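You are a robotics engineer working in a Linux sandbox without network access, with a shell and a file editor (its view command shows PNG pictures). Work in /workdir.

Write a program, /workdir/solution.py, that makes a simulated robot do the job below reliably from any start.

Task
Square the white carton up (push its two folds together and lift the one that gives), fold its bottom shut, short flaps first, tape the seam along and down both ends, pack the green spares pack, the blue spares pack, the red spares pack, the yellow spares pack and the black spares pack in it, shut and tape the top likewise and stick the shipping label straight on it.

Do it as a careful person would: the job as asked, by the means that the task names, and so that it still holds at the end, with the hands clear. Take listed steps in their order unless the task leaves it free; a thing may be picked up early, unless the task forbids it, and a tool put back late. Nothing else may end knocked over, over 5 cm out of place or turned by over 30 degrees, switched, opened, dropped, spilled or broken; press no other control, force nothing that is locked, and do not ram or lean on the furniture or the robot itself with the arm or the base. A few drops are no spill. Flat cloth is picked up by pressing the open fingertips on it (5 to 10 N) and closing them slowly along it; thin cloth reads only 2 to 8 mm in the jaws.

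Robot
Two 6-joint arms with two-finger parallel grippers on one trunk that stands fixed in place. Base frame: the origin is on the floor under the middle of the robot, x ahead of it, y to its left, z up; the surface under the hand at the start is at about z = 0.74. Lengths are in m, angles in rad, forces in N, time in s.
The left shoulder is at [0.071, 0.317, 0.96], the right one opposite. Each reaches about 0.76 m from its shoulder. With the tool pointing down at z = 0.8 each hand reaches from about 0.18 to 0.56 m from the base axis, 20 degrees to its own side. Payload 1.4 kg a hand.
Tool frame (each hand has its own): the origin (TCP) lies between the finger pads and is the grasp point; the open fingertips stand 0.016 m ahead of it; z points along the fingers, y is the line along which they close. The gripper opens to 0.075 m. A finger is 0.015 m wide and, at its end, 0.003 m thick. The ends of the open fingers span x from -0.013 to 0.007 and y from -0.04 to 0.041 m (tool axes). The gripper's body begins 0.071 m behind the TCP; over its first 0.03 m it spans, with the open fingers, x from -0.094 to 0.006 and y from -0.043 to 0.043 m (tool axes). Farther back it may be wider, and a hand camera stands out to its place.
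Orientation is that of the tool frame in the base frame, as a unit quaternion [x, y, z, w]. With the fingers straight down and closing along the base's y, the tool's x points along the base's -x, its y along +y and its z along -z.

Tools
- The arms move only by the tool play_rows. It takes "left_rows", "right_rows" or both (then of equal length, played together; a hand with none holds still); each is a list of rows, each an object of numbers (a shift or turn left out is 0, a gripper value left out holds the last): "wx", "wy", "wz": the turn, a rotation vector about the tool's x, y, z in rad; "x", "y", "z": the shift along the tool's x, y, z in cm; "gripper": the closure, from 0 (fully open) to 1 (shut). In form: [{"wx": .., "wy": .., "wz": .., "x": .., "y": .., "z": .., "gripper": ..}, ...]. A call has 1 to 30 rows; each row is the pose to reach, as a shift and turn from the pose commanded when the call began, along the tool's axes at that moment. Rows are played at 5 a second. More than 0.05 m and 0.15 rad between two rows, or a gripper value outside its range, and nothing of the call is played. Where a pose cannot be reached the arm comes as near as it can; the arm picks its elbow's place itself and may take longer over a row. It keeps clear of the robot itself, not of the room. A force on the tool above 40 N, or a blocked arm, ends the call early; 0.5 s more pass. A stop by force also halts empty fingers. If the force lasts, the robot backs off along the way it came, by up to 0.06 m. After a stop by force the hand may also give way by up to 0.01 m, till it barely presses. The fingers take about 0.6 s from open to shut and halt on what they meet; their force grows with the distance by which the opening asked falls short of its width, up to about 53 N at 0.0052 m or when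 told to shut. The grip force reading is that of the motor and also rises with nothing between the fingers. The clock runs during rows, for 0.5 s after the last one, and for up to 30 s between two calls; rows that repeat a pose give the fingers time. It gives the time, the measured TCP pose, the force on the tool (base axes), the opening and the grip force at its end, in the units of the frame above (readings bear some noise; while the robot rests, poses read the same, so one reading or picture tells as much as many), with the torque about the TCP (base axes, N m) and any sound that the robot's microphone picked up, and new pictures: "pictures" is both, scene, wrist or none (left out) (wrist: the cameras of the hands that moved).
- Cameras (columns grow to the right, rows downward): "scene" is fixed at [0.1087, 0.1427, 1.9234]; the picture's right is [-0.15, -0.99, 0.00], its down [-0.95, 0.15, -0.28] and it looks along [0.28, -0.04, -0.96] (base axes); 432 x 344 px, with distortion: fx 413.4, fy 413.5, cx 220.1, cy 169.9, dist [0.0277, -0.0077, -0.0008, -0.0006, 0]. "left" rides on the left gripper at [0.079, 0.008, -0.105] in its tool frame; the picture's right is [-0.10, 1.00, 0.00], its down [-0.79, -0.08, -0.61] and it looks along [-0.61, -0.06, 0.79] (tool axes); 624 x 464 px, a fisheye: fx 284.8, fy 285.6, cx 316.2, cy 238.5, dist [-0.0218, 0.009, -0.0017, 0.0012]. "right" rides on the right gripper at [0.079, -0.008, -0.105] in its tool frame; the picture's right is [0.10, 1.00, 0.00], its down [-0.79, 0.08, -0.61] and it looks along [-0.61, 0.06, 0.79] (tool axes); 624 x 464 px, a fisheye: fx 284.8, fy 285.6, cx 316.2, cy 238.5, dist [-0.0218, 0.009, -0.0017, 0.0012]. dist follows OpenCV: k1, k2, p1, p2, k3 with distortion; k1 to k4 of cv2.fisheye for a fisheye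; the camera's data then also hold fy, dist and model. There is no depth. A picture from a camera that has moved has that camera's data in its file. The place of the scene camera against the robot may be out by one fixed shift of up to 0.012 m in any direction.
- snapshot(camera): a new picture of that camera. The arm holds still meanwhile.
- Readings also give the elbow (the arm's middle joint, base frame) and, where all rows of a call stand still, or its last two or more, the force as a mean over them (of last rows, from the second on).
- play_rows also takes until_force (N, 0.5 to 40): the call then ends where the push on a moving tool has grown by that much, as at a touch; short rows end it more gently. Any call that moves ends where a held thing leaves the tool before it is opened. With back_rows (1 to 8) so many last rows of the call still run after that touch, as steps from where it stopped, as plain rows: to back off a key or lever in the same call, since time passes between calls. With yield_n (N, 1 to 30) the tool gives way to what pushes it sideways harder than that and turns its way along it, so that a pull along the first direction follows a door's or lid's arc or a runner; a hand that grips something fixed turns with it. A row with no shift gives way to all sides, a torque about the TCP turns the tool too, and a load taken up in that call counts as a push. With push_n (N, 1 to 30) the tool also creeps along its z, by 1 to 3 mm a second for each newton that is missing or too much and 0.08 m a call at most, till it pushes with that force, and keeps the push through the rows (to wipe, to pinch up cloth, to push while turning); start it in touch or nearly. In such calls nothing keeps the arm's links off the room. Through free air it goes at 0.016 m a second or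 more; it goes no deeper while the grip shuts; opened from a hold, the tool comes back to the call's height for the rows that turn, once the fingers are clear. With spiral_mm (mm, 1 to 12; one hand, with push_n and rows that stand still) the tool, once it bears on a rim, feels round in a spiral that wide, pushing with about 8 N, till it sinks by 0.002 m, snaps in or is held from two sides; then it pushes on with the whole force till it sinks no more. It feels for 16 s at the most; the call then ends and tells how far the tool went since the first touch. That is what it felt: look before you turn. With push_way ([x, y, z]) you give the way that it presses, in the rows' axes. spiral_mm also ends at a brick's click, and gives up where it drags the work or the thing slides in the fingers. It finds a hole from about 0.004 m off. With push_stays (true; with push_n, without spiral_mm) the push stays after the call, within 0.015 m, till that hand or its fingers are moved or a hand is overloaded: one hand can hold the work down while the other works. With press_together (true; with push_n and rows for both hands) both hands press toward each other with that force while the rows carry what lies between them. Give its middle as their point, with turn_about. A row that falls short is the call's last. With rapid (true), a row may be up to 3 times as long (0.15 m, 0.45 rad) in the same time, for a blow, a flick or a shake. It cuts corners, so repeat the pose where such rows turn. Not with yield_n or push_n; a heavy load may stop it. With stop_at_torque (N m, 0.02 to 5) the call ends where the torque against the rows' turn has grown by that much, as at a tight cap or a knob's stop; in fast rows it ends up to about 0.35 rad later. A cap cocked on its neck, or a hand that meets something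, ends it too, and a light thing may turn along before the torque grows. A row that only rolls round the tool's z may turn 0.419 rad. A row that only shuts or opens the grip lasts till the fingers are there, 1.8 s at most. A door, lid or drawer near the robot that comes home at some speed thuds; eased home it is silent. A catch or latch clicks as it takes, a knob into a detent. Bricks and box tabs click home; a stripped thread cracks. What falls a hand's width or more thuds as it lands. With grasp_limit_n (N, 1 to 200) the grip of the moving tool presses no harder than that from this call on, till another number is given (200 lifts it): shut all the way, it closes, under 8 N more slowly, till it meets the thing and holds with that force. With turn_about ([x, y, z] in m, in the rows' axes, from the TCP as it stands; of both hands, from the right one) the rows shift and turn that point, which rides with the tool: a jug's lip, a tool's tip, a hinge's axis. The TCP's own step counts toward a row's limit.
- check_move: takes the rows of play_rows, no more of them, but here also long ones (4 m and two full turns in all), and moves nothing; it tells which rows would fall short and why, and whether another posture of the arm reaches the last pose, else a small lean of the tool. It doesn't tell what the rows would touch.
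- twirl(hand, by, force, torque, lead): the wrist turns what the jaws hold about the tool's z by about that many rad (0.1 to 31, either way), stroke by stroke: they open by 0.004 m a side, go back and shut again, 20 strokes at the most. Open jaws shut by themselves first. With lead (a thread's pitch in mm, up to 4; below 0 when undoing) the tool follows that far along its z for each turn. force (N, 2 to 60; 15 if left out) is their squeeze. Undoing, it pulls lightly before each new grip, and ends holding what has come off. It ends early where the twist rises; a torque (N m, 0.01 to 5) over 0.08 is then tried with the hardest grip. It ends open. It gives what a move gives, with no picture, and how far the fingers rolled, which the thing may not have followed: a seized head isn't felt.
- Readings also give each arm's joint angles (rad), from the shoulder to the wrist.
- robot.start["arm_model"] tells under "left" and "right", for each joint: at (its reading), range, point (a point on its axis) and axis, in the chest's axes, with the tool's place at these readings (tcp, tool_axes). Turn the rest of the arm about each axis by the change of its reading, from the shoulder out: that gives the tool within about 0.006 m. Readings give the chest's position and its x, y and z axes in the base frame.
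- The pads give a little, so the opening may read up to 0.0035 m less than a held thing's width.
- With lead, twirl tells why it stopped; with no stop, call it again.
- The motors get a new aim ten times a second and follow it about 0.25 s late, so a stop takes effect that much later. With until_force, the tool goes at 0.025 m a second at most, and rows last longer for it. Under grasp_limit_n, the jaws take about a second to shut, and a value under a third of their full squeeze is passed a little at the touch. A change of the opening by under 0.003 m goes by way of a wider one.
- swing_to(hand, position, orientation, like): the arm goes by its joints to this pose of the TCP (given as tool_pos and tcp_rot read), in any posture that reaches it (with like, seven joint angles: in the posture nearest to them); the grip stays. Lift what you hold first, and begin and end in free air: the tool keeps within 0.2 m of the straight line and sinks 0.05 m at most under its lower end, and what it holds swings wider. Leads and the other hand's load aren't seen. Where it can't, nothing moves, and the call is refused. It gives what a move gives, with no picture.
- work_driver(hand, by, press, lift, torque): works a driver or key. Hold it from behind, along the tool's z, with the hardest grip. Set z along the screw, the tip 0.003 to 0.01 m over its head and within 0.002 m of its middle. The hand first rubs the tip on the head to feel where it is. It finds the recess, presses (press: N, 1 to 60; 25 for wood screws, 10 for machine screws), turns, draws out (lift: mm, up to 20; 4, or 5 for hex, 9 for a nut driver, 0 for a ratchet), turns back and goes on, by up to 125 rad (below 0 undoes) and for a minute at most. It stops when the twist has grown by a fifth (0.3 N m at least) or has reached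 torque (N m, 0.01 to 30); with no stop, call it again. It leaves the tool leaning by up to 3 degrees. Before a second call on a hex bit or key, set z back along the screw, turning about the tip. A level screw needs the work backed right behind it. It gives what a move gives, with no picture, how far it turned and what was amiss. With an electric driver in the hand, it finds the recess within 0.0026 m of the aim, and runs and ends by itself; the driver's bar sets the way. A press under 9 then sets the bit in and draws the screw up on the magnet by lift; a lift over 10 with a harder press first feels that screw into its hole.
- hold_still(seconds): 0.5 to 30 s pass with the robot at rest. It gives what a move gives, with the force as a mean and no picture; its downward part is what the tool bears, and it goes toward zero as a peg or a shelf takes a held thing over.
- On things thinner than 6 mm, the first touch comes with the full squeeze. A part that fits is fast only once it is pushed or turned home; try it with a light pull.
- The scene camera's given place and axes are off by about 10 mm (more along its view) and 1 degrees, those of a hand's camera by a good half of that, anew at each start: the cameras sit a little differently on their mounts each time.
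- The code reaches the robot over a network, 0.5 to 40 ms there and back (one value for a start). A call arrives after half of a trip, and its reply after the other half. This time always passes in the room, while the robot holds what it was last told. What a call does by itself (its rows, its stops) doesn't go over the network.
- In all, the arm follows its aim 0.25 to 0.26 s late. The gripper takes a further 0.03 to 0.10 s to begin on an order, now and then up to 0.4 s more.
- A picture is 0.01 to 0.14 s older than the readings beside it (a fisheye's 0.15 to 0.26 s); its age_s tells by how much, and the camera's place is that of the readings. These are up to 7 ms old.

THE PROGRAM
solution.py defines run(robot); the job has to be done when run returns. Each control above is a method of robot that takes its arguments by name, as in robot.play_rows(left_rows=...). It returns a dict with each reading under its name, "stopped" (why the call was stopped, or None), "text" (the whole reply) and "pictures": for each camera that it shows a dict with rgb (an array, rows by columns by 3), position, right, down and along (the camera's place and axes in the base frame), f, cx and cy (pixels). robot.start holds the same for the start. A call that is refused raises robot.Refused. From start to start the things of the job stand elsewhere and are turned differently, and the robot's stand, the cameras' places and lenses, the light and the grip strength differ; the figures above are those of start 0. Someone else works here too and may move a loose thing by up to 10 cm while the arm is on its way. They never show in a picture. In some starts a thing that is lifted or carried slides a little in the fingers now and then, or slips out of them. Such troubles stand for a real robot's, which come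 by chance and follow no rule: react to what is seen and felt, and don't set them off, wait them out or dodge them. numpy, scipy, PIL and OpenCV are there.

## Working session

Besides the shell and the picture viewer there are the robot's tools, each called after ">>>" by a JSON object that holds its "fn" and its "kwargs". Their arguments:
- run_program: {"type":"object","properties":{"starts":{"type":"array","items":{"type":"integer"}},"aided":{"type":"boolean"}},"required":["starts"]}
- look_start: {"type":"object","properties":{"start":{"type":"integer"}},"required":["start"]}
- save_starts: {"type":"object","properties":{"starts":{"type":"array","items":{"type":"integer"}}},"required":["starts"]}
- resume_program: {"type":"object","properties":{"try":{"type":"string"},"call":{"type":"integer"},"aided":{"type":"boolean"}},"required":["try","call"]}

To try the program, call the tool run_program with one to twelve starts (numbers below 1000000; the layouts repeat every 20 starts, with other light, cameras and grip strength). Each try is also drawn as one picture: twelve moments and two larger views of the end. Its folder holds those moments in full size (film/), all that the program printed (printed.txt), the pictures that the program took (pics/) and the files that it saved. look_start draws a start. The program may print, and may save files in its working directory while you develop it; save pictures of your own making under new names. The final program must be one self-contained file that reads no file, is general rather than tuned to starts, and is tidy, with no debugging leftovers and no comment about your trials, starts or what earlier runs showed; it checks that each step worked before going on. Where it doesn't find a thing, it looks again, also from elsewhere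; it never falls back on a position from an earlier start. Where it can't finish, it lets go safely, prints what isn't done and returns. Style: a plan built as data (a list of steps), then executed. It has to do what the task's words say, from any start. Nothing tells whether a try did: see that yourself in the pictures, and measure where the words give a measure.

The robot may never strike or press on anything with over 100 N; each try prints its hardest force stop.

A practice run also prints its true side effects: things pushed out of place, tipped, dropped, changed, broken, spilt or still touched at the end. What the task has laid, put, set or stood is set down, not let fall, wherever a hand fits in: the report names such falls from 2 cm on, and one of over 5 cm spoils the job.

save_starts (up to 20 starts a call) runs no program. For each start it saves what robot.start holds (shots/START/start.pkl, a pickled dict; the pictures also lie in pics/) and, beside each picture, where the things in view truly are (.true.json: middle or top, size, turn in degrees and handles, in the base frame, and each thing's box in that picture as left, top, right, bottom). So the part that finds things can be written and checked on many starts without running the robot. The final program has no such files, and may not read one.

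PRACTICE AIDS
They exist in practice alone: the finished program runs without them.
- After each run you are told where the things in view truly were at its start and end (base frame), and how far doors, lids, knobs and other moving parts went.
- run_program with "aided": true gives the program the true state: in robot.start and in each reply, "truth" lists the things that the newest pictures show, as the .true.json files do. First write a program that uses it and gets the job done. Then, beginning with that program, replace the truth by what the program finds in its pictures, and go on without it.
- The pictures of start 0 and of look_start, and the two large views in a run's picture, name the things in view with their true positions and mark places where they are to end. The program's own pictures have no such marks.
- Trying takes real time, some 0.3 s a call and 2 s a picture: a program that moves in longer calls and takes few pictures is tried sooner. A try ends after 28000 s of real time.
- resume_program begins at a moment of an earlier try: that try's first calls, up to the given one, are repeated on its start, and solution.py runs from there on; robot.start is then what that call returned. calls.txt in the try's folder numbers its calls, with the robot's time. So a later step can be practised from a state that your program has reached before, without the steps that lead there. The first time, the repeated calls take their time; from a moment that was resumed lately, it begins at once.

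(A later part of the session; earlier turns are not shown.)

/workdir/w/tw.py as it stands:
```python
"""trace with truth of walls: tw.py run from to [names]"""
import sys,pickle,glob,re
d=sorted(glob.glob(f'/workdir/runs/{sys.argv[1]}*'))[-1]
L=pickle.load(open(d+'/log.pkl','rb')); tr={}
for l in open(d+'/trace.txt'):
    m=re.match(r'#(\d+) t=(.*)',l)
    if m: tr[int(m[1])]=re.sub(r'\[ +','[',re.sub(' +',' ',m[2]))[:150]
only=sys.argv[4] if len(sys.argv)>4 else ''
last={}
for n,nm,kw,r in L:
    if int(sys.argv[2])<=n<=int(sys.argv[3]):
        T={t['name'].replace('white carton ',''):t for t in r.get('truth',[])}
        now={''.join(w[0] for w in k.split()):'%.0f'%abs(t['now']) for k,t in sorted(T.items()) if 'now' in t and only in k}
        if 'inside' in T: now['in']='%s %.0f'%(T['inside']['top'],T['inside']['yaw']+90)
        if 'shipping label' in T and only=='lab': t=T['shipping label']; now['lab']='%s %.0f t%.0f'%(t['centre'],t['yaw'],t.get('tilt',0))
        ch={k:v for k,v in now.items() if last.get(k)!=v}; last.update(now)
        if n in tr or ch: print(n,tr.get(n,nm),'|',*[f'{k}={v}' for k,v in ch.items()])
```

>>> {"fn": "run_program", "kwargs": {"starts": [40,41,42,43,44,45,46,47], "aided": true}}

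```text
start 40: the program ran to its end; ended at 285 s after 150 calls; force stops 0; side effects: none; picture: runs/090_start40/film.png
truly, at the start (base frame, m): white carton middle [0.366, 0.153, 0.742], turned -73.0 degrees; spares pack middle [0.649, 0.178, 0.76], turned 89.0 degrees; white carton inside top [0.323, 0.14, 0.828], turned -73.0 degrees; spares pack middle [0.455, 0.547, 0.756], turned 20.0 degrees; spares pack middle [0.442, 0.365, 0.753], turned -110.0 degrees; spares pack middle [0.551, 0.447, 0.755], turned -124.0 degrees; spares pack middle [0.594, 0.312, 0.752], turned -43.0 degrees; shipping label middle [0.622, -0.415, 0.815], turned -126.0 degrees; white carton back bottom flap middle [0.324, -0.037, 0.752], turned to 0.0 degrees (shut 90.0, open 0.0); white carton back wall middle [0.414, -0.01, 0.752], turned to 178.0 degrees (shut 90.0, open 0.0); white carton front bottom flap middle [0.276, 0.126, 0.742], turned to 0.0 degrees (shut 90.0, open 0.0); white carton left bottom flap middle [0.269, 0.161, 0.749], turned to 0.0 degrees (shut 90.0, open 0.0); white carton back top flap middle [0.504, 0.017, 0.752], turned to 0.0 degrees (shut 90.0, open 0.0); white carton left wall middle [0.356, 0.187, 0.749], turned to 2.0 degrees (shut 90.0, open 0.0); white carton front top flap middle [0.456, 0.18, 0.742], turned to 0.0 degrees (shut 90.0, open 0.0); white carton left top flap middle [0.442, 0.212, 0.749], turned to 0.0 degrees (shut 90.0, open 0.0)
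truly, at the end (base frame, m): spares pack middle [0.571, 0.18, 0.76], turned 81.0 degrees; white carton inside top [0.323, 0.14, 0.828], turned -73.0 degrees; spares pack middle [0.455, 0.547, 0.756], turned 20.0 degrees; spares pack middle [0.431, 0.424, 0.753], turned 180.0 degrees; spares pack middle [0.551, 0.447, 0.755], turned -124.0 degrees; spares pack middle [0.594, 0.312, 0.752], turned -43.0 degrees; shipping label middle [0.622, -0.415, 0.815], turned -126.0 degrees; white carton back wall middle [0.414, -0.01, 0.752], turned to 178.0 degrees (shut 90.0, open 0.0); white carton back top flap middle [0.504, 0.017, 0.752], turned to 0.0 degrees (shut 90.0, open 0.0); white carton front top flap middle [0.456, 0.18, 0.742], turned to 0.0 degrees (shut 90.0, open 0.0); white carton left wall middle [0.356, 0.187, 0.749], turned to 2.0 degrees (shut 90.0, open 0.0); white carton right wall middle [0.424, -0.044, 0.745], turned to 2.0 degrees (shut 90.0, open 0.0); white carton left top flap middle [0.442, 0.212, 0.749], turned to 0.0 degrees (shut 90.0, open 0.0); white carton back bottom flap middle [0.324, -0.037, 0.752], turned to 0.0 degrees (shut 90.0, open 0.0); white carton front bottom flap middle [0.276, 0.126, 0.742], turned to 0.0 degrees (shut 90.0, open 0.0); white carton left bottom flap middle [0.269, 0.161, 0.749], turned to 0.0 degrees (shut 90.0, open 0.0)
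truly, parts that move: white carton back bottom flap turns from 90 (shut) to 0 (open) degrees: 0 at the start, 0 to 0 on the way, 0 at the end; white carton back wall turns from 90 (shut) to 0 (open) degrees: 178 at the start, 178 to 178 on the way, 178 at the end; white carton front bottom flap turns from 90 (shut) to 0 (open) degrees: 0 at the start, 0 to 0 on the way, 0 at the end; white carton left bottom flap turns from 90 (shut) to 0 (open) degrees: 0 at the start, 0 to 0 on the way, 0 at the end; white carton back top flap turns from 90 (shut) to 0 (open) degrees: 0 at the start, 0 to 0 on the way, 0 at the end; white carton left wall turns from 90 (shut) to 0 (open) degrees: 2 at the start, 2 to 2 on the way, 2 at the end; white carton front top flap turns from 90 (shut) to 0 (open) degrees: 0 at the start, 0 to 0 on the way, 0 at the end; white carton left top flap turns from 90 (shut) to 0 (open) degrees: 0 at the start, 0 to 0 on the way, 0 at the end
54 73 84 TROUBLE 122 move the packs out of the way the green is not to be seen
TROUBLE 136 move the packs out of the way the green is not to be seen

 ['make_room:133', 'carry:88', 'take:58', 'confirm:98', 'find:92'] Trouble('the green is not to be seen')
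t 285.1 real 280

start 41: the program ran to its end; ended at 364 s after 219 calls; force stops 0; side effects: none; picture: runs/090_start41/film.png
truly, at the start (base frame, m): white carton middle [0.266, 0.048, 0.742], turned -90.0 degrees; spares pack middle [0.5, 0.417, 0.76], turned -126.0 degrees; white carton inside top [0.221, 0.048, 0.828], turned -90.0 degrees; spares pack middle [0.283, 0.449, 0.756], turned -109.0 degrees; spares pack middle [0.261, 0.292, 0.753], turned 172.0 degrees; spares pack middle [0.43, 0.3, 0.755], turned 39.0 degrees; spares pack middle [0.485, 0.146, 0.752], turned -167.0 degrees; shipping label middle [0.52, -0.534, 0.815], turned -117.0 degrees; white carton back wall middle [0.267, -0.122, 0.752], turned to 178.0 degrees (shut 90.0, open 0.0); white carton back top flap middle [0.36, -0.122, 0.752], turned to 0.0 degrees (shut 90.0, open 0.0); white carton back bottom flap middle [0.173, -0.122, 0.752], turned to 0.0 degrees (shut 90.0, open 0.0); white carton left wall middle [0.266, 0.083, 0.749], turned to 2.0 degrees (shut 90.0, open 0.0); white carton front top flap middle [0.36, 0.048, 0.742], turned to 0.0 degrees (shut 90.0, open 0.0); white carton front bottom flap middle [0.172, 0.048, 0.742], turned to 0.0 degrees (shut 90.0, open 0.0); white carton left top flap middle [0.356, 0.083, 0.749], turned to 0.0 degrees (shut 90.0, open 0.0); white carton left bottom flap middle [0.176, 0.083, 0.749], turned to 0.0 degrees (shut 90.0, open 0.0)
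truly, at the end (base frame, m): white carton middle [0.332, -0.001, 0.876], turned -89.0 degrees; spares pack middle [0.452, 0.448, 0.76], turned -120.0 degrees; white carton inside top [0.419, 0.0, 0.921], turned -89.0 degrees; spares pack middle [0.283, 0.449, 0.756], turned -109.0 degrees; spares pack middle [0.261, 0.292, 0.753], turned 172.0 degrees; spares pack middle [0.352, 0.398, 0.755], turned 30.0 degrees; spares pack middle [0.579, 0.278, 0.752], turned -89.0 degrees; shipping label middle [0.52, -0.534, 0.815], turned -117.0 degrees; white carton left bottom flap middle [0.417, 0.121, 0.966], turned to 0.2 degrees (shut 90.0, open 0.0); white carton right bottom flap middle [0.421, -0.124, 0.966], turned to -1.2 degrees (shut 90.0, open 0.0); white carton front bottom flap middle [0.332, -0.001, 0.97], turned to 0.5 degrees (shut 90.0, open 0.0); white carton back bottom flap middle [0.504, 0.0, 0.97], turned to 1.9 degrees (shut 90.0, open 0.0); white carton left wall middle [0.417, 0.121, 0.876], turned to 89.3 degrees (shut 90.0, open 0.0); white carton right wall middle [0.421, -0.123, 0.876], turned to 89.3 degrees (shut 90.0, open 0.0); white carton back wall middle [0.506, 0.0, 0.876], turned to 90.7 degrees (shut 90.0, open 0.0); white carton left top flap middle [0.417, 0.121, 0.787], turned to -0.0 degrees (shut 90.0, open 0.0)
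truly, parts that move: white carton back wall turns from 90 (shut) to 0 (open) degrees: 178 at the start, 45 to 178 on the way, 90.7 at the end; white carton back top flap turns from 90 (shut) to 0 (open) degrees: 0 at the start, 0 to 0.1 on the way, 0.1 at the end; white carton back bottom flap turns from 90 (shut) to 0 (open) degrees: 0 at the start, 0 to 7.1 on the way, 1.9 at the end; white carton left wall turns from 90 (shut) to 0 (open) degrees: 2 at the start, 2 to 108.8 on the way, 89.3 at the end; white carton front top flap turns from 90 (shut) to 0 (open) degrees: 0 at the start, 0 to 0.5 on the way, 0.5 at the end; white carton front bottom flap turns from 90 (shut) to 0 (open) degrees: 0 at the start, 0 to 0.6 on the way, 0.5 at the end; white carton left top flap turns from 90 (shut) to 0 (open) degrees: 0 at the start, 0 to 0 on the way, -0 at the end; white carton left bottom flap turns from 90 (shut) to 0 (open) degrees: 0 at the start, -0.8 to 1.2 on the way, 0.2 at the end
54 72 83 114 TROUBLE 146 square the carton up the lifted fold is not between the right fingers
184 195 TROUBLE 199 move the carton to where its bottom is shut the carton was not where it had been
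TROUBLE 209 move the carton to where its bottom is shut the carton was not where it had been

 ['shift:147', 'confirm_carton:140'] Trouble('the carton was not where it had been')
t 363.5 real 306

start 42: the program ran to its end; ended at 485 s after 250 calls; force stops 0; side effects: none; picture: runs/090_start42/film.png
truly, at the start (base frame, m): white carton middle [0.315, 0.277, 0.742], turned -70.0 degrees; spares pack middle [0.421, 0.562, 0.76], turned -155.0 degrees; white carton inside top [0.274, 0.261, 0.828], turned -70.0 degrees; spares pack middle [0.294, 0.673, 0.756], turned 10.0 degrees; spares pack middle [0.522, 0.347, 0.753], turned 129.0 degrees; spares pack middle [0.214, 0.456, 0.755], turned 88.0 degrees; spares pack middle [0.564, 0.203, 0.752], turned -30.0 degrees; shipping label middle [0.352, -0.317, 0.815], turned -89.0 degrees; white carton back bottom flap middle [0.287, 0.085, 0.752], turned to 0.0 degrees (shut 90.0, open 0.0); white carton back wall middle [0.375, 0.118, 0.752], turned to 178.0 degrees (shut 90.0, open 0.0); white carton left top flap middle [0.387, 0.341, 0.749], turned to 0.0 degrees (shut 90.0, open 0.0); white carton left wall middle [0.303, 0.31, 0.749], turned to 2.0 degrees (shut 90.0, open 0.0); red tape gun middle [0.363, -0.156, 0.769], turned 2.0 degrees; white carton front top flap middle [0.403, 0.31, 0.742], turned to 0.0 degrees (shut 90.0, open 0.0); white carton left bottom flap middle [0.219, 0.278, 0.749], turned to 0.0 degrees (shut 90.0, open 0.0); white carton back top flap middle [0.463, 0.15, 0.752], turned to 0.0 degrees (shut 90.0, open 0.0)
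truly, at the end (base frame, m): white carton middle [0.385, -0.044, 0.876], turned -64.0 degrees; spares pack middle [0.421, 0.562, 0.76], turned -155.0 degrees; white carton inside top [0.463, -0.006, 0.921], turned -64.0 degrees; spares pack middle [0.294, 0.673, 0.756], turned 10.0 degrees; spares pack middle [0.588, 0.377, 0.753], turned 135.0 degrees; spares pack middle [0.214, 0.456, 0.755], turned 88.0 degrees; spares pack middle [0.478, 0.424, 0.752], turned -30.0 degrees; shipping label middle [0.352, -0.317, 0.815], turned -89.0 degrees; white carton left wall middle [0.411, 0.101, 0.876], turned to 87.8 degrees (shut 90.0, open 0.0); white carton right wall middle [0.518, -0.118, 0.876], turned to 87.8 degrees (shut 90.0, open 0.0); white carton left bottom flap middle [0.429, 0.062, 0.927], turned to 84.4 degrees (shut 90.0, open 0.0); white carton right bottom flap middle [0.5, -0.079, 0.924], turned to 88.7 degrees (shut 90.0, open 0.0); label feeder middle [0.378, -0.316, 0.777], turned -89.0 degrees; white carton front bottom flap middle [0.384, -0.044, 0.97], turned to -1.3 degrees (shut 90.0, open 0.0); white carton right top flap middle [0.518, -0.118, 0.787], turned to -0.0 degrees (shut 90.0, open 0.0); white carton left top flap middle [0.412, 0.101, 0.787], turned to 0.6 degrees (shut 90.0, open 0.0)
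truly, parts that move: white carton back bottom flap turns from 90 (shut) to 0 (open) degrees: 0 at the start, 0 to 80.7 on the way, 42.2 at the end; white carton back wall turns from 90 (shut) to 0 (open) degrees: 178 at the start, 45.8 to 178 on the way, 92.2 at the end; white carton left top flap turns from 90 (shut) to 0 (open) degrees: 0 at the start, 0 to 0.9 on the way, 0.6 at the end; white carton left wall turns from 90 (shut) to 0 (open) degrees: 2 at the start, 2 to 104.9 on the way, 87.8 at the end; white carton front top flap turns from 90 (shut) to 0 (open) degrees: 0 at the start, -0.7 to 10.5 on the way, 1.3 at the end; white carton left bottom flap turns from 90 (shut) to 0 (open) degrees: 0 at the start, -0.5 to 134.7 on the way, 84.4 at the end; white carton back top flap turns from 90 (shut) to 0 (open) degrees: 0 at the start, 0 to 0.1 on the way, 0.1 at the end; white carton front bottom flap turns from 90 (shut) to 0 (open) degrees: 0 at the start, -1.8 to 0.8 on the way, -1.3 at the end
55 76 87 TROUBLE 93 move the packs out of the way the red is not in the left hand
TROUBLE 103 move the packs out of the way the red was not where it had been
124 170 181 194 207 TROUBLE 227 fold the long bottom flaps the near flap is not in the left hand
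TROUBLE 239 fold the long bottom flaps the left hand does not reach [0.394 0.142 0.875]

 ['fold_long_flaps:235', 'fetch_back:166', 'slide:133', 'clamp:85', 'go:26', 'go:142', 'move:163', 'play:17', 'play:170', 'order:93'] Trouble('the left hand does not reach [0.394 0.141 0.875]')
t 484.5 real 416

start 43: the program ran to its end; ended at 968 s after 499 calls; force stops 0; side effects: none; picture: runs/090_start43/film.png
truly, at the start (base frame, m): white carton middle [0.352, 0.189, 0.742], turned -90.0 degrees; spares pack middle [0.381, 0.397, 0.76], turned -114.0 degrees; white carton inside top [0.307, 0.188, 0.828], turned -90.0 degrees; spares pack middle [0.284, 0.377, 0.756], turned 81.0 degrees; spares pack middle [0.508, 0.479, 0.753], turned 25.0 degrees; spares pack middle [0.318, 0.532, 0.755], turned 76.0 degrees; spares pack middle [0.526, 0.184, 0.752], turned -98.0 degrees; shipping label middle [0.406, -0.4, 0.815], turned -109.0 degrees; white carton back bottom flap middle [0.259, 0.018, 0.752], turned to 0.0 degrees (shut 90.0, open 0.0); white carton back wall middle [0.353, 0.019, 0.752], turned to 178.0 degrees (shut 90.0, open 0.0); white carton back top flap middle [0.447, 0.02, 0.752], turned to 0.0 degrees (shut 90.0, open 0.0); white carton front bottom flap middle [0.258, 0.188, 0.742], turned to 0.0 degrees (shut 90.0, open 0.0); white carton left bottom flap middle [0.262, 0.223, 0.749], turned to 0.0 degrees (shut 90.0, open 0.0); white carton left wall middle [0.352, 0.224, 0.749], turned to 2.0 degrees (shut 90.0, open 0.0); red tape gun middle [0.363, -0.206, 0.769], turned 2.0 degrees; white carton front top flap middle [0.446, 0.19, 0.742], turned to 0.0 degrees (shut 90.0, open 0.0)
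truly, at the end (base frame, m): white carton middle [0.527, 0.04, 0.792], turned -89.0 degrees; shipping label middle [0.406, -0.4, 0.815], turned -109.0 degrees; white carton right top flap middle [0.441, -0.039, 0.839], turned to 89.9 degrees (shut 90.0, open 0.0); white carton right wall middle [0.441, -0.082, 0.792], turned to 90.5 degrees (shut 90.0, open 0.0); white carton left top flap middle [0.438, 0.118, 0.839], turned to 89.9 degrees (shut 90.0, open 0.0); white carton left wall middle [0.438, 0.161, 0.792], turned to 90.5 degrees (shut 90.0, open 0.0); red tape gun middle [0.258, -0.323, 0.769], turned -103.0 degrees; white carton back top flap middle [0.396, 0.04, 0.843], turned to 90.2 degrees (shut 90.0, open 0.0); white carton back wall middle [0.353, 0.039, 0.792], turned to 89.5 degrees (shut 90.0, open 0.0); label feeder middle [0.431, -0.408, 0.777], turned -109.0 degrees; white carton front top flap middle [0.483, 0.039, 0.843], turned to 90.2 degrees (shut 90.0, open 0.0); carton leaflet middle [0.7, 0.064, 0.873], turned -91.0 degrees
truly, parts that move: white carton back bottom flap turns from 90 (shut) to 0 (open) degrees: 0 at the start, 0 to 90.3 on the way, 90 at the end; white carton back wall turns from 90 (shut) to 0 (open) degrees: 178 at the start, 45 to 178 on the way, 89.5 at the end; white carton back top flap turns from 90 (shut) to 0 (open) degrees: 0 at the start, 0 to 90.3 on the way, 90.2 at the end; white carton front bottom flap turns from 90 (shut) to 0 (open) degrees: 0 at the start, 0 to 90.3 on the way, 90 at the end; white carton left bottom flap turns from 90 (shut) to 0 (open) degrees: 0 at the start, -0.5 to 132.7 on the way, 89.7 at the end; white carton left wall turns from 90 (shut) to 0 (open) degrees: 2 at the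 start, 2 to 105.1 on the way, 90.5 at the end; white carton front top flap turns from 90 (shut) to 0 (open) degrees: 0 at the start, -4.1 to 90.3 on the way, 90.2 at the end; white carton left top flap turns from 90 (shut) to 0 (open) degrees: 0 at the start, -0.9 to 124.4 on the way, 89.9 at the end
54 73 84 105 147 158 172 185 215 252 263 274 293 311 327 345 363 376 389 419 455 TROUBLE 465 move the carton to where it is labelled the carton has not got to its place
TROUBLE 482 move the carton to where it is labelled the carton has not got to its place

 ['slide:137'] Trouble('the carton has not got to its place')
t 968.0 real 812

start 44: the program ran to its end; ended at 426 s after 242 calls; force stops 0; side effects: none; picture: runs/090_start44/film.png
truly, at the start (base frame, m): white carton middle [0.4, 0.09, 0.742], turned -90.0 degrees; spares pack middle [0.431, 0.296, 0.76], turned -175.0 degrees; white carton inside top [0.355, 0.09, 0.828], turned -90.0 degrees; spares pack middle [0.371, 0.424, 0.756], turned -133.0 degrees; spares pack middle [0.589, 0.209, 0.753], turned 11.0 degrees; spares pack middle [0.26, 0.388, 0.755], turned -140.0 degrees; spares pack middle [0.615, 0.298, 0.752], turned 109.0 degrees; shipping label middle [0.505, -0.455, 0.815], turned -90.0 degrees; white carton back bottom flap middle [0.306, -0.08, 0.752], turned to 0.0 degrees (shut 90.0, open 0.0); white carton front bottom flap middle [0.306, 0.09, 0.742], turned to 0.0 degrees (shut 90.0, open 0.0); white carton back wall middle [0.4, -0.08, 0.752], turned to 178.0 degrees (shut 90.0, open 0.0); white carton left bottom flap middle [0.31, 0.125, 0.749], turned to 0.0 degrees (shut 90.0, open 0.0); white carton left wall middle [0.4, 0.125, 0.749], turned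 to 2.0 degrees (shut 90.0, open 0.0); white carton back top flap middle [0.494, -0.08, 0.752], turned to 0.0 degrees (shut 90.0, open 0.0); white carton front top flap middle [0.494, 0.09, 0.742], turned to 0.0 degrees (shut 90.0, open 0.0); white carton left top flap middle [0.49, 0.125, 0.749], turned to 0.0 degrees (shut 90.0, open 0.0)
truly, at the end (base frame, m): white carton middle [0.354, -0.084, 0.876], turned -56.0 degrees; spares pack middle [0.327, 0.301, 0.76], turned -90.0 degrees; white carton inside top [0.425, -0.036, 0.921], turned -56.0 degrees; spares pack middle [0.371, 0.424, 0.756], turned -133.0 degrees; spares pack middle [0.558, 0.374, 0.753], turned 0.0 degrees; spares pack middle [0.26, 0.388, 0.755], turned -140.0 degrees; spares pack middle [0.615, 0.298, 0.752], turned 109.0 degrees; shipping label middle [0.505, -0.455, 0.815], turned -90.0 degrees; white carton left wall middle [0.359, 0.063, 0.876], turned to 87.7 degrees (shut 90.0, open 0.0); white carton left bottom flap middle [0.382, 0.026, 0.929], turned to 81.8 degrees (shut 90.0, open 0.0); white carton front bottom flap middle [0.353, -0.085, 0.97], turned to -1.4 degrees (shut 90.0, open 0.0); white carton right wall middle [0.496, -0.139, 0.876], turned to 87.7 degrees (shut 90.0, open 0.0); white carton right bottom flap middle [0.474, -0.104, 0.913], turned to 104.0 degrees (shut 90.0, open 0.0); white carton left top flap middle [0.359, 0.062, 0.787], turned to 1.2 degrees (shut 90.0, open 0.0); white carton back bottom flap middle [0.482, -0.005, 0.964], turned to 31.6 degrees (shut 90.0, open 0.0); white carton back wall middle [0.501, 0.008, 0.876], turned to 92.3 degrees (shut 90.0, open 0.0)
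truly, parts that move: white carton back bottom flap turns from 90 (shut) to 0 (open) degrees: 0 at the start, -2.6 to 69.2 on the way, 31.6 at the end; white carton front bottom flap turns from 90 (shut) to 0 (open) degrees: 0 at the start, -2 to 7.6 on the way, -1.4 at the end; white carton back wall turns from 90 (shut) to 0 (open) degrees: 178 at the start, 45 to 178 on the way, 92.3 at the end; white carton left bottom flap turns from 90 (shut) to 0 (open) degrees: 0 at the start, 0 to 133 on the way, 81.8 at the end; white carton left wall turns from 90 (shut) to 0 (open) degrees: 2 at the start, 2 to 104.3 on the way, 87.7 at the end; white carton back top flap turns from 90 (shut) to 0 (open) degrees: 0 at the start, 0 to 0.2 on the way, 0.2 at the end; white carton front top flap turns from 90 (shut) to 0 (open) degrees: 0 at the start, -3.3 to 1.4 on the way, -3.3 at the end; white carton left top flap turns from 90 (shut) to 0 (open) degrees: 0 at the start, 0 to 2.5 on the way, 1.2 at the end
55 74 85 115 161 172 186 199 TROUBLE 219 fold the long bottom flaps the near flap is not in the left hand
TROUBLE 231 fold the long bottom flaps the left hand does not reach [0.353 0.126 0.888]

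 ['fold_long_flaps:235', 'fetch_back:166', 'slide:133', 'clamp:85', 'go:26', 'go:142', 'move:163', 'play:17', 'play:170', 'order:93'] Trouble('the left hand does not reach [0.354 0.126 0.888]')
t 425.4 real 361

start 45: the program ran to its end; ended at 307 s after 191 calls; force stops 0; side effects: ship carton right is still touched; ship carton left is still touched; picture: runs/090_start45/film.png
truly, at the start (base frame, m): white carton middle [0.36, 0.13, 0.742], turned -102.0 degrees; spares pack middle [0.611, 0.331, 0.76], turned 113.0 degrees; white carton inside top [0.317, 0.139, 0.828], turned -102.0 degrees; spares pack middle [0.429, 0.353, 0.756], turned 57.0 degrees; spares pack middle [0.487, 0.529, 0.753], turned 34.0 degrees; spares pack middle [0.517, 0.347, 0.755], turned 99.0 degrees; spares pack middle [0.298, 0.328, 0.752], turned 51.0 degrees; shipping label middle [0.392, -0.433, 0.815], turned -80.0 degrees; white carton back bottom flap middle [0.234, -0.017, 0.752], turned to 0.0 degrees (shut 90.0, open 0.0); white carton back wall middle [0.326, -0.036, 0.752], turned to 178.0 degrees (shut 90.0, open 0.0); white carton front bottom flap middle [0.268, 0.149, 0.742], turned to 0.0 degrees (shut 90.0, open 0.0); white carton back top flap middle [0.418, -0.055, 0.752], turned to 0.0 degrees (shut 90.0, open 0.0); white carton left bottom flap middle [0.279, 0.183, 0.749], turned to 0.0 degrees (shut 90.0, open 0.0); white carton left wall middle [0.367, 0.165, 0.749], turned to 2.0 degrees (shut 90.0, open 0.0); white carton front top flap middle [0.452, 0.111, 0.742], turned to 0.0 degrees (shut 90.0, open 0.0); white carton left top flap middle [0.456, 0.146, 0.749], turned to 0.0 degrees (shut 90.0, open 0.0)
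truly, at the end (base frame, m): white carton middle [0.437, 0.019, 0.742], turned -92.0 degrees; spares pack middle [0.611, 0.331, 0.76], turned 113.0 degrees; white carton inside top [0.393, 0.021, 0.829], turned -92.0 degrees; spares pack middle [0.429, 0.422, 0.756], turned 0.0 degrees; spares pack middle [0.487, 0.529, 0.753], turned 34.0 degrees; spares pack middle [0.552, 0.449, 0.755], turned 120.0 degrees; spares pack middle [0.298, 0.328, 0.752], turned 51.0 degrees; shipping label middle [0.392, -0.433, 0.815], turned -80.0 degrees; white carton left wall middle [0.441, 0.126, 0.828], turned to 79.7 degrees (shut 90.0, open 0.0); white carton right wall middle [0.432, -0.118, 0.827], turned to 79.7 degrees (shut 90.0, open 0.0); white carton left bottom flap middle [0.352, 0.129, 0.828], turned to 0.1 degrees (shut 90.0, open 0.0); white carton left top flap middle [0.531, 0.122, 0.828], turned to 0.0 degrees (shut 90.0, open 0.0); white carton back wall middle [0.436, -0.011, 0.913], turned to 100.3 degrees (shut 90.0, open 0.0); white carton right bottom flap middle [0.342, -0.114, 0.827], turned to -0.0 degrees (shut 90.0, open 0.0); white carton right top flap middle [0.522, -0.121, 0.827], turned to 0.0 degrees (shut 90.0, open 0.0); white carton back bottom flap middle [0.342, -0.007, 0.913], turned to 0.1 degrees (shut 90.0, open 0.0)
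truly, parts that move: white carton back bottom flap turns from 90 (shut) to 0 (open) degrees: 0 at the start, 0 to 0.1 on the way, 0.1 at the end; white carton back wall turns from 90 (shut) to 0 (open) degrees: 178 at the start, 98.7 to 178 on the way, 100.3 at the end; white carton front bottom flap turns from 90 (shut) to 0 (open) degrees: 0 at the start, 0 to 0.5 on the way, 0.5 at the end; white carton back top flap turns from 90 (shut) to 0 (open) degrees: 0 at the start, 0 to 0 on the way, 0 at the end; white carton left bottom flap turns from 90 (shut) to 0 (open) degrees: 0 at the start, 0 to 0.2 on the way, 0.1 at the end; white carton left wall turns from 90 (shut) to 0 (open) degrees: 2 at the start, 2 to 81.3 on the way, 79.7 at the end; white carton front top flap turns from 90 (shut) to 0 (open) degrees: 0 at the start, 0 to 1.2 on the way, 1.2 at the end; white carton left top flap turns from 90 (shut) to 0 (open) degrees: 0 at the start, 0 to 0.1 on the way, 0 at the end
54 72 83 104 TROUBLE 137 square the carton up the move was stopped: stopped (right hand): the held thing left the tool; the commanded pose is now the measured one
TROUBLE 165 square the carton up the move was stopped: stopped (right hand): the held thing left the tool; the commanded pose is now the measured one

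 ['square_up:68', 'squeeze:28', 'move:23', 'move:163', 'play:17', 'play:193', 'regain:130', 'check_stop:139'] Trouble('the move was stopped: stopped (right hand): the held thing left the tool; the commanded pose is now the measured one')
t 306.9 real 291

start 46: the program ran to its end; ended at 265 s after 157 calls; force stops 0; side effects: none; picture: runs/090_start46/film.png
truly, at the start (base frame, m): white carton middle [0.393, 0.21, 0.742], turned -71.0 degrees; spares pack middle [0.58, 0.432, 0.76], turned -120.0 degrees; white carton inside top [0.351, 0.196, 0.828], turned -71.0 degrees; spares pack middle [0.3, 0.443, 0.756], turned -1.0 degrees; spares pack middle [0.515, 0.544, 0.753], turned -34.0 degrees; spares pack middle [0.441, 0.417, 0.755], turned 158.0 degrees; spares pack middle [0.621, 0.265, 0.752], turned 116.0 degrees; shipping label middle [0.532, -0.37, 0.815], turned -121.0 degrees; white carton back bottom flap middle [0.359, 0.019, 0.752], turned to 0.0 degrees (shut 90.0, open 0.0); white carton back wall middle [0.448, 0.049, 0.752], turned to 178.0 degrees (shut 90.0, open 0.0); white carton front bottom flap middle [0.305, 0.18, 0.742], turned to 0.0 degrees (shut 90.0, open 0.0); white carton left bottom flap middle [0.297, 0.214, 0.749], turned to 0.0 degrees (shut 90.0, open 0.0); red tape gun middle [0.413, -0.206, 0.769], turned 2.0 degrees; white carton left wall middle [0.382, 0.243, 0.749], turned to 2.0 degrees (shut 90.0, open 0.0); white carton back top flap middle [0.537, 0.079, 0.752], turned to 0.0 degrees (shut 90.0, open 0.0); white carton left top flap middle [0.467, 0.272, 0.749], turned to 0.0 degrees (shut 90.0, open 0.0)
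truly, at the end (base frame, m): white carton middle [0.376, 0.209, 0.742], turned -64.0 degrees; spares pack middle [0.58, 0.432, 0.76], turned -120.0 degrees; white carton inside top [0.336, 0.189, 0.828], turned -64.0 degrees; spares pack middle [0.3, 0.443, 0.756], turned -1.0 degrees; spares pack middle [0.515, 0.544, 0.753], turned -34.0 degrees; spares pack middle [0.441, 0.417, 0.755], turned 158.0 degrees; spares pack middle [0.621, 0.265, 0.752], turned 116.0 degrees; shipping label middle [0.532, -0.37, 0.815], turned -121.0 degrees; white carton left wall middle [0.358, 0.246, 0.776], turned to 21.3 degrees (shut 90.0, open 0.0); white carton right wall middle [0.465, 0.029, 0.773], turned to 21.3 degrees (shut 90.0, open 0.0); white carton left bottom flap middle [0.277, 0.206, 0.776], turned to 0.1 degrees (shut 90.0, open 0.0); white carton right bottom flap middle [0.384, -0.01, 0.773], turned to 0.3 degrees (shut 90.0, open 0.0); white carton back wall middle [0.446, 0.067, 0.807], turned to 158.7 degrees (shut 90.0, open 0.0); white carton left top flap middle [0.438, 0.286, 0.776], turned to 0.1 degrees (shut 90.0, open 0.0); white carton right top flap middle [0.545, 0.069, 0.773], turned to 0.0 degrees (shut 90.0, open 0.0); white carton back bottom flap middle [0.362, 0.025, 0.807], turned to 0.1 degrees (shut 90.0, open 0.0)
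truly, parts that move: white carton back bottom flap turns from 90 (shut) to 0 (open) degrees: 0 at the start, 0 to 0.1 on the way, 0.1 at the end; white carton back wall turns from 90 (shut) to 0 (open) degrees: 178 at the start, 99.5 to 178 on the way, 158.7 at the end; white carton front bottom flap turns from 90 (shut) to 0 (open) degrees: 0 at the start, 0 to 1.1 on the way, 1.1 at the end; white carton left bottom flap turns from 90 (shut) to 0 (open) degrees: 0 at the start, 0 to 0.1 on the way, 0.1 at the end; white carton left wall turns from 90 (shut) to 0 (open) degrees: 2 at the start, 2 to 80.5 on the way, 21.3 at the end; white carton back top flap turns from 90 (shut) to 0 (open) degrees: 0 at the start, 0 to 0 on the way, 0 at the end; white carton left top flap turns from 90 (shut) to 0 (open) degrees: 0 at the start, 0 to 0.1 on the way, 0.1 at the end; white carton front top flap turns from 90 (shut) to 0 (open) degrees: 0 at the start, 0 to 1 on the way, 1 at the end
54 73 84 84 TROUBLE 117 square the carton up the move was stopped: stopped (right hand): the held thing left the tool; the commanded pose is now the measured one
TROUBLE 138 square the carton up the move was stopped: the arm would meet the robot's body

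 ['square_up:63', 'back_up:17', 'move:23', 'move:163', 'play:17', 'play:188', 'check_stop:139'] Trouble("the move was stopped: the arm would meet the robot's body")
t 265.4 real 268

start 47: the program ran to its end; ended at 417 s after 277 calls; force stops 0; side effects: none; picture: runs/090_start47/film.png
truly, at the start (base frame, m): spares pack middle [0.524, 0.335, 0.76], turned -82.0 degrees; white carton inside top [0.404, 0.14, 0.828], turned -88.0 degrees; spares pack middle [0.687, 0.169, 0.756], turned -109.0 degrees; spares pack middle [0.721, 0.377, 0.753], turned -85.0 degrees; spares pack middle [0.418, 0.417, 0.755], turned 96.0 degrees; spares pack middle [0.531, 0.447, 0.752], turned -174.0 degrees; shipping label middle [0.538, -0.437, 0.815], turned -89.0 degrees; white carton back bottom flap middle [0.36, -0.031, 0.752], turned to 0.0 degrees (shut 90.0, open 0.0); white carton back wall middle [0.454, -0.028, 0.752], turned to 178.0 degrees (shut 90.0, open 0.0); white carton front bottom flap middle [0.355, 0.139, 0.742], turned to 0.0 degrees (shut 90.0, open 0.0); white carton left bottom flap middle [0.358, 0.174, 0.749], turned to 0.0 degrees (shut 90.0, open 0.0); white carton left wall middle [0.448, 0.177, 0.749], turned to 2.0 degrees (shut 90.0, open 0.0); white carton back top flap middle [0.548, -0.025, 0.752], turned to 0.0 degrees (shut 90.0, open 0.0); white carton front top flap middle [0.543, 0.145, 0.742], turned to 0.0 degrees (shut 90.0, open 0.0); red tape gun middle [0.513, -0.256, 0.769], turned 2.0 degrees; white carton left top flap middle [0.538, 0.18, 0.749], turned to 0.0 degrees (shut 90.0, open 0.0)
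truly, at the end (base frame, m): spares pack middle [0.6, 0.35, 0.76], turned -60.0 degrees; white carton inside top [0.404, 0.14, 0.828], turned -88.0 degrees; spares pack middle [0.663, 0.202, 0.765], turned -109.0 degrees; spares pack middle [0.721, 0.377, 0.753], turned -85.0 degrees; spares pack middle [0.418, 0.417, 0.755], turned 96.0 degrees; spares pack middle [0.531, 0.447, 0.752], turned -174.0 degrees; shipping label middle [0.538, -0.437, 0.815], turned -89.0 degrees; white carton left top flap middle [0.538, 0.18, 0.749], turned to 0.0 degrees (shut 90.0, open 0.0); white carton front top flap middle [0.543, 0.145, 0.742], turned to 0.0 degrees (shut 90.0, open 0.0); white carton left wall middle [0.448, 0.177, 0.749], turned to 2.0 degrees (shut 90.0, open 0.0); white carton left bottom flap middle [0.358, 0.174, 0.749], turned to 0.0 degrees (shut 90.0, open 0.0); white carton front bottom flap middle [0.355, 0.139, 0.742], turned to 0.0 degrees (shut 90.0, open 0.0); white carton back top flap middle [0.548, -0.025, 0.752], turned to 0.0 degrees (shut 90.0, open 0.0); red tape gun middle [0.386, -0.39, 0.769], turned -90.0 degrees; white carton back wall middle [0.454, -0.028, 0.752], turned to 178.0 degrees (shut 90.0, open 0.0); white carton right wall middle [0.455, -0.063, 0.745], turned to 2.0 degrees (shut 90.0, open 0.0)
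truly, parts that move: white carton back bottom flap turns from 90 (shut) to 0 (open) degrees: 0 at the start, 0 to 0 on the way, 0 at the end; white carton back wall turns from 90 (shut) to 0 (open) degrees: 178 at the start, 178 to 178 on the way, 178 at the end; white carton front bottom flap turns from 90 (shut) to 0 (open) degrees: 0 at the start, 0 to 0 on the way, 0 at the end; white carton left bottom flap turns from 90 (shut) to 0 (open) degrees: 0 at the start, 0 to 0 on the way, 0 at the end; white carton left wall turns from 90 (shut) to 0 (open) degrees: 2 at the start, 2 to 2 on the way, 2 at the end; white carton back top flap turns from 90 (shut) to 0 (open) degrees: 0 at the start, 0 to 0 on the way, 0 at the end; white carton front top flap turns from 90 (shut) to 0 (open) degrees: 0 at the start, 0 to 0 on the way, 0 at the end; white carton left top flap turns from 90 (shut) to 0 (open) degrees: 0 at the start, 0 to 0 on the way, 0 at the end
55 74 85 TROUBLE 162 move the packs out of the way the packs cannot be got out of the way
TROUBLE 220 move the packs out of the way the packs cannot be got out of the way

 ['make_room:134'] Trouble('the packs cannot be got out of the way')
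t 417.0 real 342
```

```bash
cd /workdir; python w/slips.py 090 | cut -c1-420; echo; python w/tw.py 090_start44 200 219 "bottom flap" | cut -c1-170; echo; python w/tw.py 090_start42 212 222 "bottom flap" | cut -c1-170
```

```text
090_start40: [#100-101 green moved [-48.   2.   6.]] [#110-111 green moved [-30.   0.  -6.]] 
090_start41: [#138-151 red tape gun moved [-3. 14. -4.]] [#169 stopped in row 8 (right hand): the held thing left] [#182-200 inside moved [ 22. -36.  93.]] 
090_start42: [#90-92 red moved [66. 30.  0.]] [#110-111 black moved [-17.  28.   0.]] [#155 stopped in row 29 (right hand): the held thing lef] 
090_start43: [#369-370 green moved [  21. -160.    1.]] [#369-370 inside moved [  20. -161.    1.]] [#369-370 blue moved [  20. -161.    1.]] [#369-370 red moved [  21. -160.    1.]] [#369-370 yellow moved [  20. -160.    1.]] [#369-370 black moved [  20. -160.    2.]] [#399-400 green moved [-17. -17.  40.]] [#399-400 blue moved [-23. -19.  44.]] [#399-400 red moved [-23. -13.  58.]] [#399-400 yellow moved [-18. -13.
090_start44: [#100-101 red moved [-76. 114.   0.]] [#146 stopped in row 16 (right hand): the held thing lef] [#211 thud] 
090_start45: [#135 stopped in row 13 (right hand): the held thing lef] [#137 stopped (right hand): the held thing left the tool] [#141 thud] [#161 stopped in row 4 (right hand): the held thing left] [#164 stopped in row 6 (right hand): the held thing left] [#165 stopped (right hand): the held thing left the tool] [#186 stopped in row 1 (right hand): the held thing left] [#190 stopped in row 15 (right hand): the held 
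090_start46: [#115 stopped in row 5 (right hand): the held thing left] [#117 stopped (right hand): the held thing left the tool] 
090_start47: [#93 green slid [-7.  6.  7.] tilt 0] [#101-102 blue moved [-38.  15.   9.]] [#109-110 blue moved [ 6. 20.  0.]] 

200 363 fold_long_flap:192 R e[0 0 1] F[-5 -3 -2] w48.8 m0.30 L e[0 0 0] F[-4 0 0] w52.4 m0.27  | bbf=0 fbf=0 lbf=80 rbf=80 in=[0.452, -0.054, 0.921] 4
204 366 fold_long_flap:194 R e[-1 -2 0] F[3 2 2] w48.8 m0.52  |
205 371 fold_long_flap:195 R e[3 0 9] F[-2 -2 13] w70.4 m0.52  | lbf=73 rbf=73 in=[0.455, -0.058, 0.921] 5
206 372 fold_long_flap:196 R e[0 -1 -3] F[1 1 -2] w63.0 m0.59  | lbf=96 rbf=96 in=[0.454, -0.059, 0.924] 5
207 374 fold_long_flap:199 L e[-2 0 1] F[-3 0 0] w52.4 m0.05  | fbf=6 lbf=110 rbf=111 in=[0.449, -0.06, 0.946] 6
208 375 fold_long_flap:200 L e[-1 -1 1] F[0 0 1] w2.5 m0.05  | bbf=3 fbf=5 in=[0.451, -0.059, 0.945] 5
209 377 fold_long_flap:204 L e[4 2 2] F[4 2 8] w6.2 m0.23  | bbf=37 fbf=7 rbf=112 in=[0.441, -0.066, 0.94] 10
210 379 fold_long_flap:207 R e[-12 -31 -12] F[-8 -4 -23] w73.6 m0.30  | fbf=8 lbf=109 rbf=114 in=[0.438, -0.077, 1.004] 9
211 382 fold_long_flap:208 R e[-7 0 -4] F[2 1 1] w0.0 m0.38 L e[13 1 23] F[1 -3 8] w3.0 m0.23 thud  | bbf=41 fbf=0 lbf=94 rbf=93 in=[0.469, -0.078, 0.944] 11
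212 383 fold_long_flap:213 R e[-11 0 -5] F[5 3 1] w0.0 m0.40 L e[15 8 30] F[3 0 12] w2.8 m0.23  | bbf=64 lbf=89 rbf=89 in=[0.471, -0.069, 0.947] 13
213 385 fold_long_flap:214 R e[-1 1 0] F[1 0 11] w0.0 m0.60  | bbf=69 in=[0.474, -0.071, 0.937] 15
214 386 fold_long_flap:215 L e[5 2 5] F[0 2 0] w11.7 m0.27  | bbf=59 rbf=87 in=[0.473, -0.076, 0.922] 24
215 387 fold_long_flap:216 L e[-1 -1 3] F[4 -2 -1] w11.7 m0.26  | bbf=58 fbf=2 in=[0.46, -0.035, 0.924] 23
216 388 fold_long_flap:217 R e[-14 -4 -11] F[0 0 7] w0.0 m0.64  | rbf=108 in=[0.456, -0.034, 0.921] 22
217 392 fold_long_flap:198 L e[-1 0 -1] F[2 -1 0] w52.4 m0.09  | bbf=32 fbf=1 lbf=82 rbf=113 in=[0.423, -0.029, 0.921] 36
218 393 fold_long_flap:199 L e[0 1 -1] F[-3 2 1] w52.4 m0.32  | rbf=114 in=[0.425, -0.031, 0.923] 35
219 394 fold_long_flap:200 L e[2 0 -2] F[2 0 -2] w0.0 m0.32  | in=[0.426, -0.031, 0.923] 35

212 427 fold_long_flap:194 R e[-2 -1 -2] F[3 2 0] w48.5 m0.42  | bbf=0 fbf=1 lbf=81 rbf=79 in=[0.473, -0.024, 0.921] 9
213 428 fold_long_flap:195 R e[1 -1 8] F[-1 0 11] w71.3 m0.42  | lbf=72 rbf=70 in=[0.475, -0.025, 0.921] 9
214 429 fold_long_flap:196 R e[0 -1 9] F[-2 0 18] w64.4 m0.49  | lbf=83 rbf=81
215 430 fold_long_flap:199 L e[-2 0 0] F[-4 0 1] w52.1 m0.10  | lbf=84 rbf=82 in=[0.476, -0.025, 0.921] 9
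216 432 fold_long_flap:200 L e[1 0 1] F[-5 1 -1] w2.6 m0.10  | bbf=1
217 434 fold_long_flap:204 L e[4 2 20] F[4 7 15] w13.5 m0.32  | bbf=28 lbf=85 rbf=83 in=[0.462, -0.025, 0.92] 11
218 436 fold_long_flap:207 R e[0 -7 -7] F[-4 -5 -12] w62.4 m0.17  | bbf=73 fbf=2 lbf=89 rbf=88 in=[0.474, -0.035, 0.972] 10
219 439 fold_long_flap:208 R e[0 -1 -3] F[2 0 0] w0.0 m0.19 L e[2 0 2] F[3 0 2] w2.6 m0.32  | bbf=58 fbf=1 rbf=86 in=[0.488, -0.03, 0.922] 14
220 440 fold_long_flap:213 R e[-1 0 -2] F[7 3 2] w0.0 m0.23 L e[1 1 2] F[2 0 6] w2.6 m0.29  | bbf=80 lbf=90 rbf=89 in=[0.487, -0.028, 0.921] 14
221 442 fold_long_flap:214 R e[-12 -5 -10] F[2 1 2] w0.0 m0.46  | bbf=81
222 443 fold_long_flap:215 L e[2 1 5] F[0 0 0] w11.9 m0.33  | bbf=72 lbf=89 rbf=88
```

```bash
cd /workdir; python w/tw.py 090_start41 137 146 "left wall" | cut -c1-150; python w/tw.py 090_start41 165 176 "left wall" | cut -c1-150;  echo; python w/tw.py 090_start46 112 138 "left wall" | cut -c1-150; grep -A7 "^== 5" runs/090_start41/trace.txt | cut -c1-150; echo; sed -n '/^== 20/,$p' runs/090_start43/trace.txt | cut -c1-130 | head -9
```

```text
137 214 square_up:62 L e[-3 0 2] F[0 0 2] w0.0 m0.62 R e[-6 7 9] F[-2 1 10] w43.9 m0.79  | lw=2 in=[0.226, 0.025, 0.828] 1
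141 217 back_up:17 L e[-4 3 0] F[0 3 13] w0.0 m0.60 R e[-22 17 32] F[4 -12 34] w42.6 m0.79  | in=[0.226, 0.033, 0.828] 0
142 217 back_up:21 L e[-3 2 1] F[2 2 -2] w0.0 m0.60  | in=[0.227, 0.033, 0.829] 0
143 218 square_up:64 R e[-19 11 21] F[1 -7 20] w19.5 m0.79  | in=[0.227, 0.034, 0.829] 0
144 224 squeeze:28 L e[-4 17 -7] F[0 17 9] w0.0 m0.61 R e[28 -51 -34] F[5 -31 4] w22.9 m0.73  | lw=4 in=[0.238, 0.062, 0.854] 7
145 231 squeeze:28 L e[1 0 0] F[-4 1 1] w0.0 m0.70 R e[-5 10 10] F[-6 -2 5] w20.3 m0.67  | lw=101 in=[0.402, 0.038, 0.835] -2
146 232 square_up:69 R e[-3 10 7] F[-4 1 10] w19.8 m0.66  | lw=107 in=[0.402, 0.037, 0.836] -2
165 260 back_up:17 L e[-2 3 -3] F[2 0 6] w0.0 m0.91 R e[-1 0 -1] F[0 0 2] w44.7 m0.72  | lw=45 in=[0.405, 0.071, 0.828] -2
166 261 back_up:21 L e[-1 3 -2] F[2 0 0] w0.0 m0.91  |
167 262 square_up:64 R e[-1 -1 -2] F[-2 0 1] w20.8 m0.72  | lw=41
168 266 squeeze:28 L e[-2 -3 1] F[-2 1 1] w0.0 m0.83 R e[0 4 1] F[0 -3 0] w22.6 m0.73  | lw=68 in=[0.406, 0.069, 0.833] -2
169 play_rows | lw=85 in=[0.397, 0.036, 0.832] 1
170 swing_to | lw=86 in=[0.397, 0.034, 0.833] 0
171 swing_to | lw=93 in=[0.397, 0.033, 0.833] 0
172 271 squeeze:28 L e[0 -2 1] F[0 0 0] w0.0 m0.70 R e[2 4 0] F[-5 -1 1] w20.8 m0.67  | lw=100 in=[0.398, 0.033, 0.834] 1
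173 272 square_up:69 R e[1 2 -2] F[-4 -1 6] w21.1 m0.66  | lw=105 in=[0.397, 0.033, 0.833] 1
174 273 square_up:71 L e[4 0 1] F[0 1 -2] w0.0 m0.70  | lw=103 in=[0.397, 0.036, 0.828] 1
175 276 rest:31 L e[0 -2 1] F[2 0 1] w0.0 m0.21  |
176 278 square_up:73 R e[1 3 -6] F[-6 -2 2] w20.8 m0.46  |

112 198 back_up:21 L e[-6 -4 0] F[-2 2 2] w0.0 m0.34  | lw=17 in=[0.354, 0.191, 0.828] 20
113 199 square_up:64 R e[1 0 -1] F[0 0 1] w21.2 m0.59  |
114 203 squeeze:28 L e[-5 3 -6] F[-2 4 1] w0.0 m0.33 R e[-1 1 0] F[2 -6 2] w26.3 m0.51  | lw=57 in=[0.354, 0.204, 0.834] 19
115 play_rows | lw=67 in=[0.362, 0.181, 0.833] 16
116 swing_to | lw=75 in=[0.37, 0.164, 0.831] 16
117 207 squeeze:28 L e[0 0 0] F[-1 0 -1] w0.0 m0.44 R e[0 0 0] F[3 -1 2] w22.0 m0.68 stopped (right hand): the held thing left the tool; the commanded
118 swing_to | in=[0.368, 0.162, 0.832] 15
119 209 let_go:103 L e[-1 3 -2] F[-2 0 3] w7.9 m0.44  | lw=71 in=[0.368, 0.159, 0.832] 16
120 211 let_go:106 L e[2 4 -2] F[1 0 -3] w7.9 m0.57  | lw=51 in=[0.359, 0.212, 0.889] 12
121 swing_to | in=[0.359, 0.211, 0.889] 12
122 213 let_go:103 R e[0 0 -1] F[-5 -2 0] w29.2 m0.68  | lw=50 in=[0.363, 0.212, 0.89] 10
123 216 let_go:106 R e[0 0 -1] F[-1 0 -2] w29.2 m0.35  | lw=21 in=[0.336, 0.189, 0.828] 26
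124 219 rest:31 L e[3 -1 -1] F[0 0 -2] w7.9 m0.21 R e[-2 1 0] F[2 0 1] w29.2 m0.22  |
126 224 find_tube:9 L e[-3 0 -2] F[-1 0 2] w7.9 m0.51 R e[-2 2 -1] F[0 0 1] w29.2 m0.39  |
130 230 find_tube:9 L e[0 3 -1] F[1 2 0] w7.9 m0.34 R e[0 -1 1] F[-3 0 1] w29.2 m0.31  |
134 236 square_up:62 L e[-3 -4 0] F[1 2 -1] w0.0 m0.39 R e[1 2 1] F[-6 -1 0] w45.0 m0.23  |
138 238 back_up:17 L e[0 0 0] F[0 1 2] w0.0 m0.39 R e[0 0 0] F[6 1 0] w45.0 m0.26  |
== 5 turn the carton bottom up  box(+24 -36 -0.1) lab(-3 +3 +0.2)blu(+1 +4 -1.3)red(-1 +2 -0.3) gun(-8 -10 +10.0)yel(+3 +2 +0.0)bla(+1 -3 -1.0)gre(+3 
#196 t=327 shift:146 L e[-3 -1 -2] F[0 0 2] w48.6 m0.63 R e[-1 -1  0] F[3 3 2] w48.6 m0.61  
   #199 misfit 0.105 on flaps 90 [0.421 0.   ] 0.9
TROUBLE the carton was not where it had been
#200 t=331 rest:31 L e[ 2  0 -1] F[ 2 -1  0] w48.6 m0.21 R e[0 0 0] F[3 1 1] w48.6 m0.17  
#202 t=337 locate:100 L e[-3 -1 -3] F[ 1 -1  0] w48.6 m0.52 R e[-3  2 -1] F[0 1 1] w48.6 m0.50  
   fit [78.] 2   #205 misfit 0.000 on flaps 90 [ 0.42 -0.  ] 1.0
   fit [61.] 2   #205 misfit 0.003 on flaps 95 [ 0.419 -0.005] 2.1

== 20 tape the top  box(+8 -1 -1.7) lab(-0 -0 +0.1) gun(+2 -1 -0.4) btf=90 bw=90 ftf=90 lbf=90 ltf=90 lw=90 rtf=90 rw=90
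#456 t=910 clamp:85 L e[-3 -4  4] F[-4  1  1] w59.6 m0.17 R e[-3  3  1] F[-2  0  1] w59.8 m0.49  
   #459 misfit 0.009 upright 90 [ 0.47 -0.08] -1.7
#460 t=912 clamp:87 L e[-1 -2  2] F[2 8 1] w59.6 m0.11 R e[-2  1 -2] F[ 0 -9  1] w59.8 m0.41  
#461 t=917 unclamp:92 L e[-1 -2  2] F[ 3  0 -3] w59.6 m0.43 R e[1 4 2] F[ 3  1 -2] w59.8 m0.15  
#462 t=919 locate:100 L e[ 1  0 -2] F[1 1 1] w59.6 m0.27 R e[ 2  3 -1] F[ 0  1 -1] w59.8 m0.49  
   fit [135.] 2   #465 misfit 0.000 upright 90 [0.441 0.04 ] 0.2
TROUBLE the carton has not got to its place
#467 t=927 rest:31 L e[ 1  0 -1] F[-2  0 -2] w59.6 m0.19 R e[ 1  1 -1] F[ 0 -1 -1] w59.8 m0.16  
```

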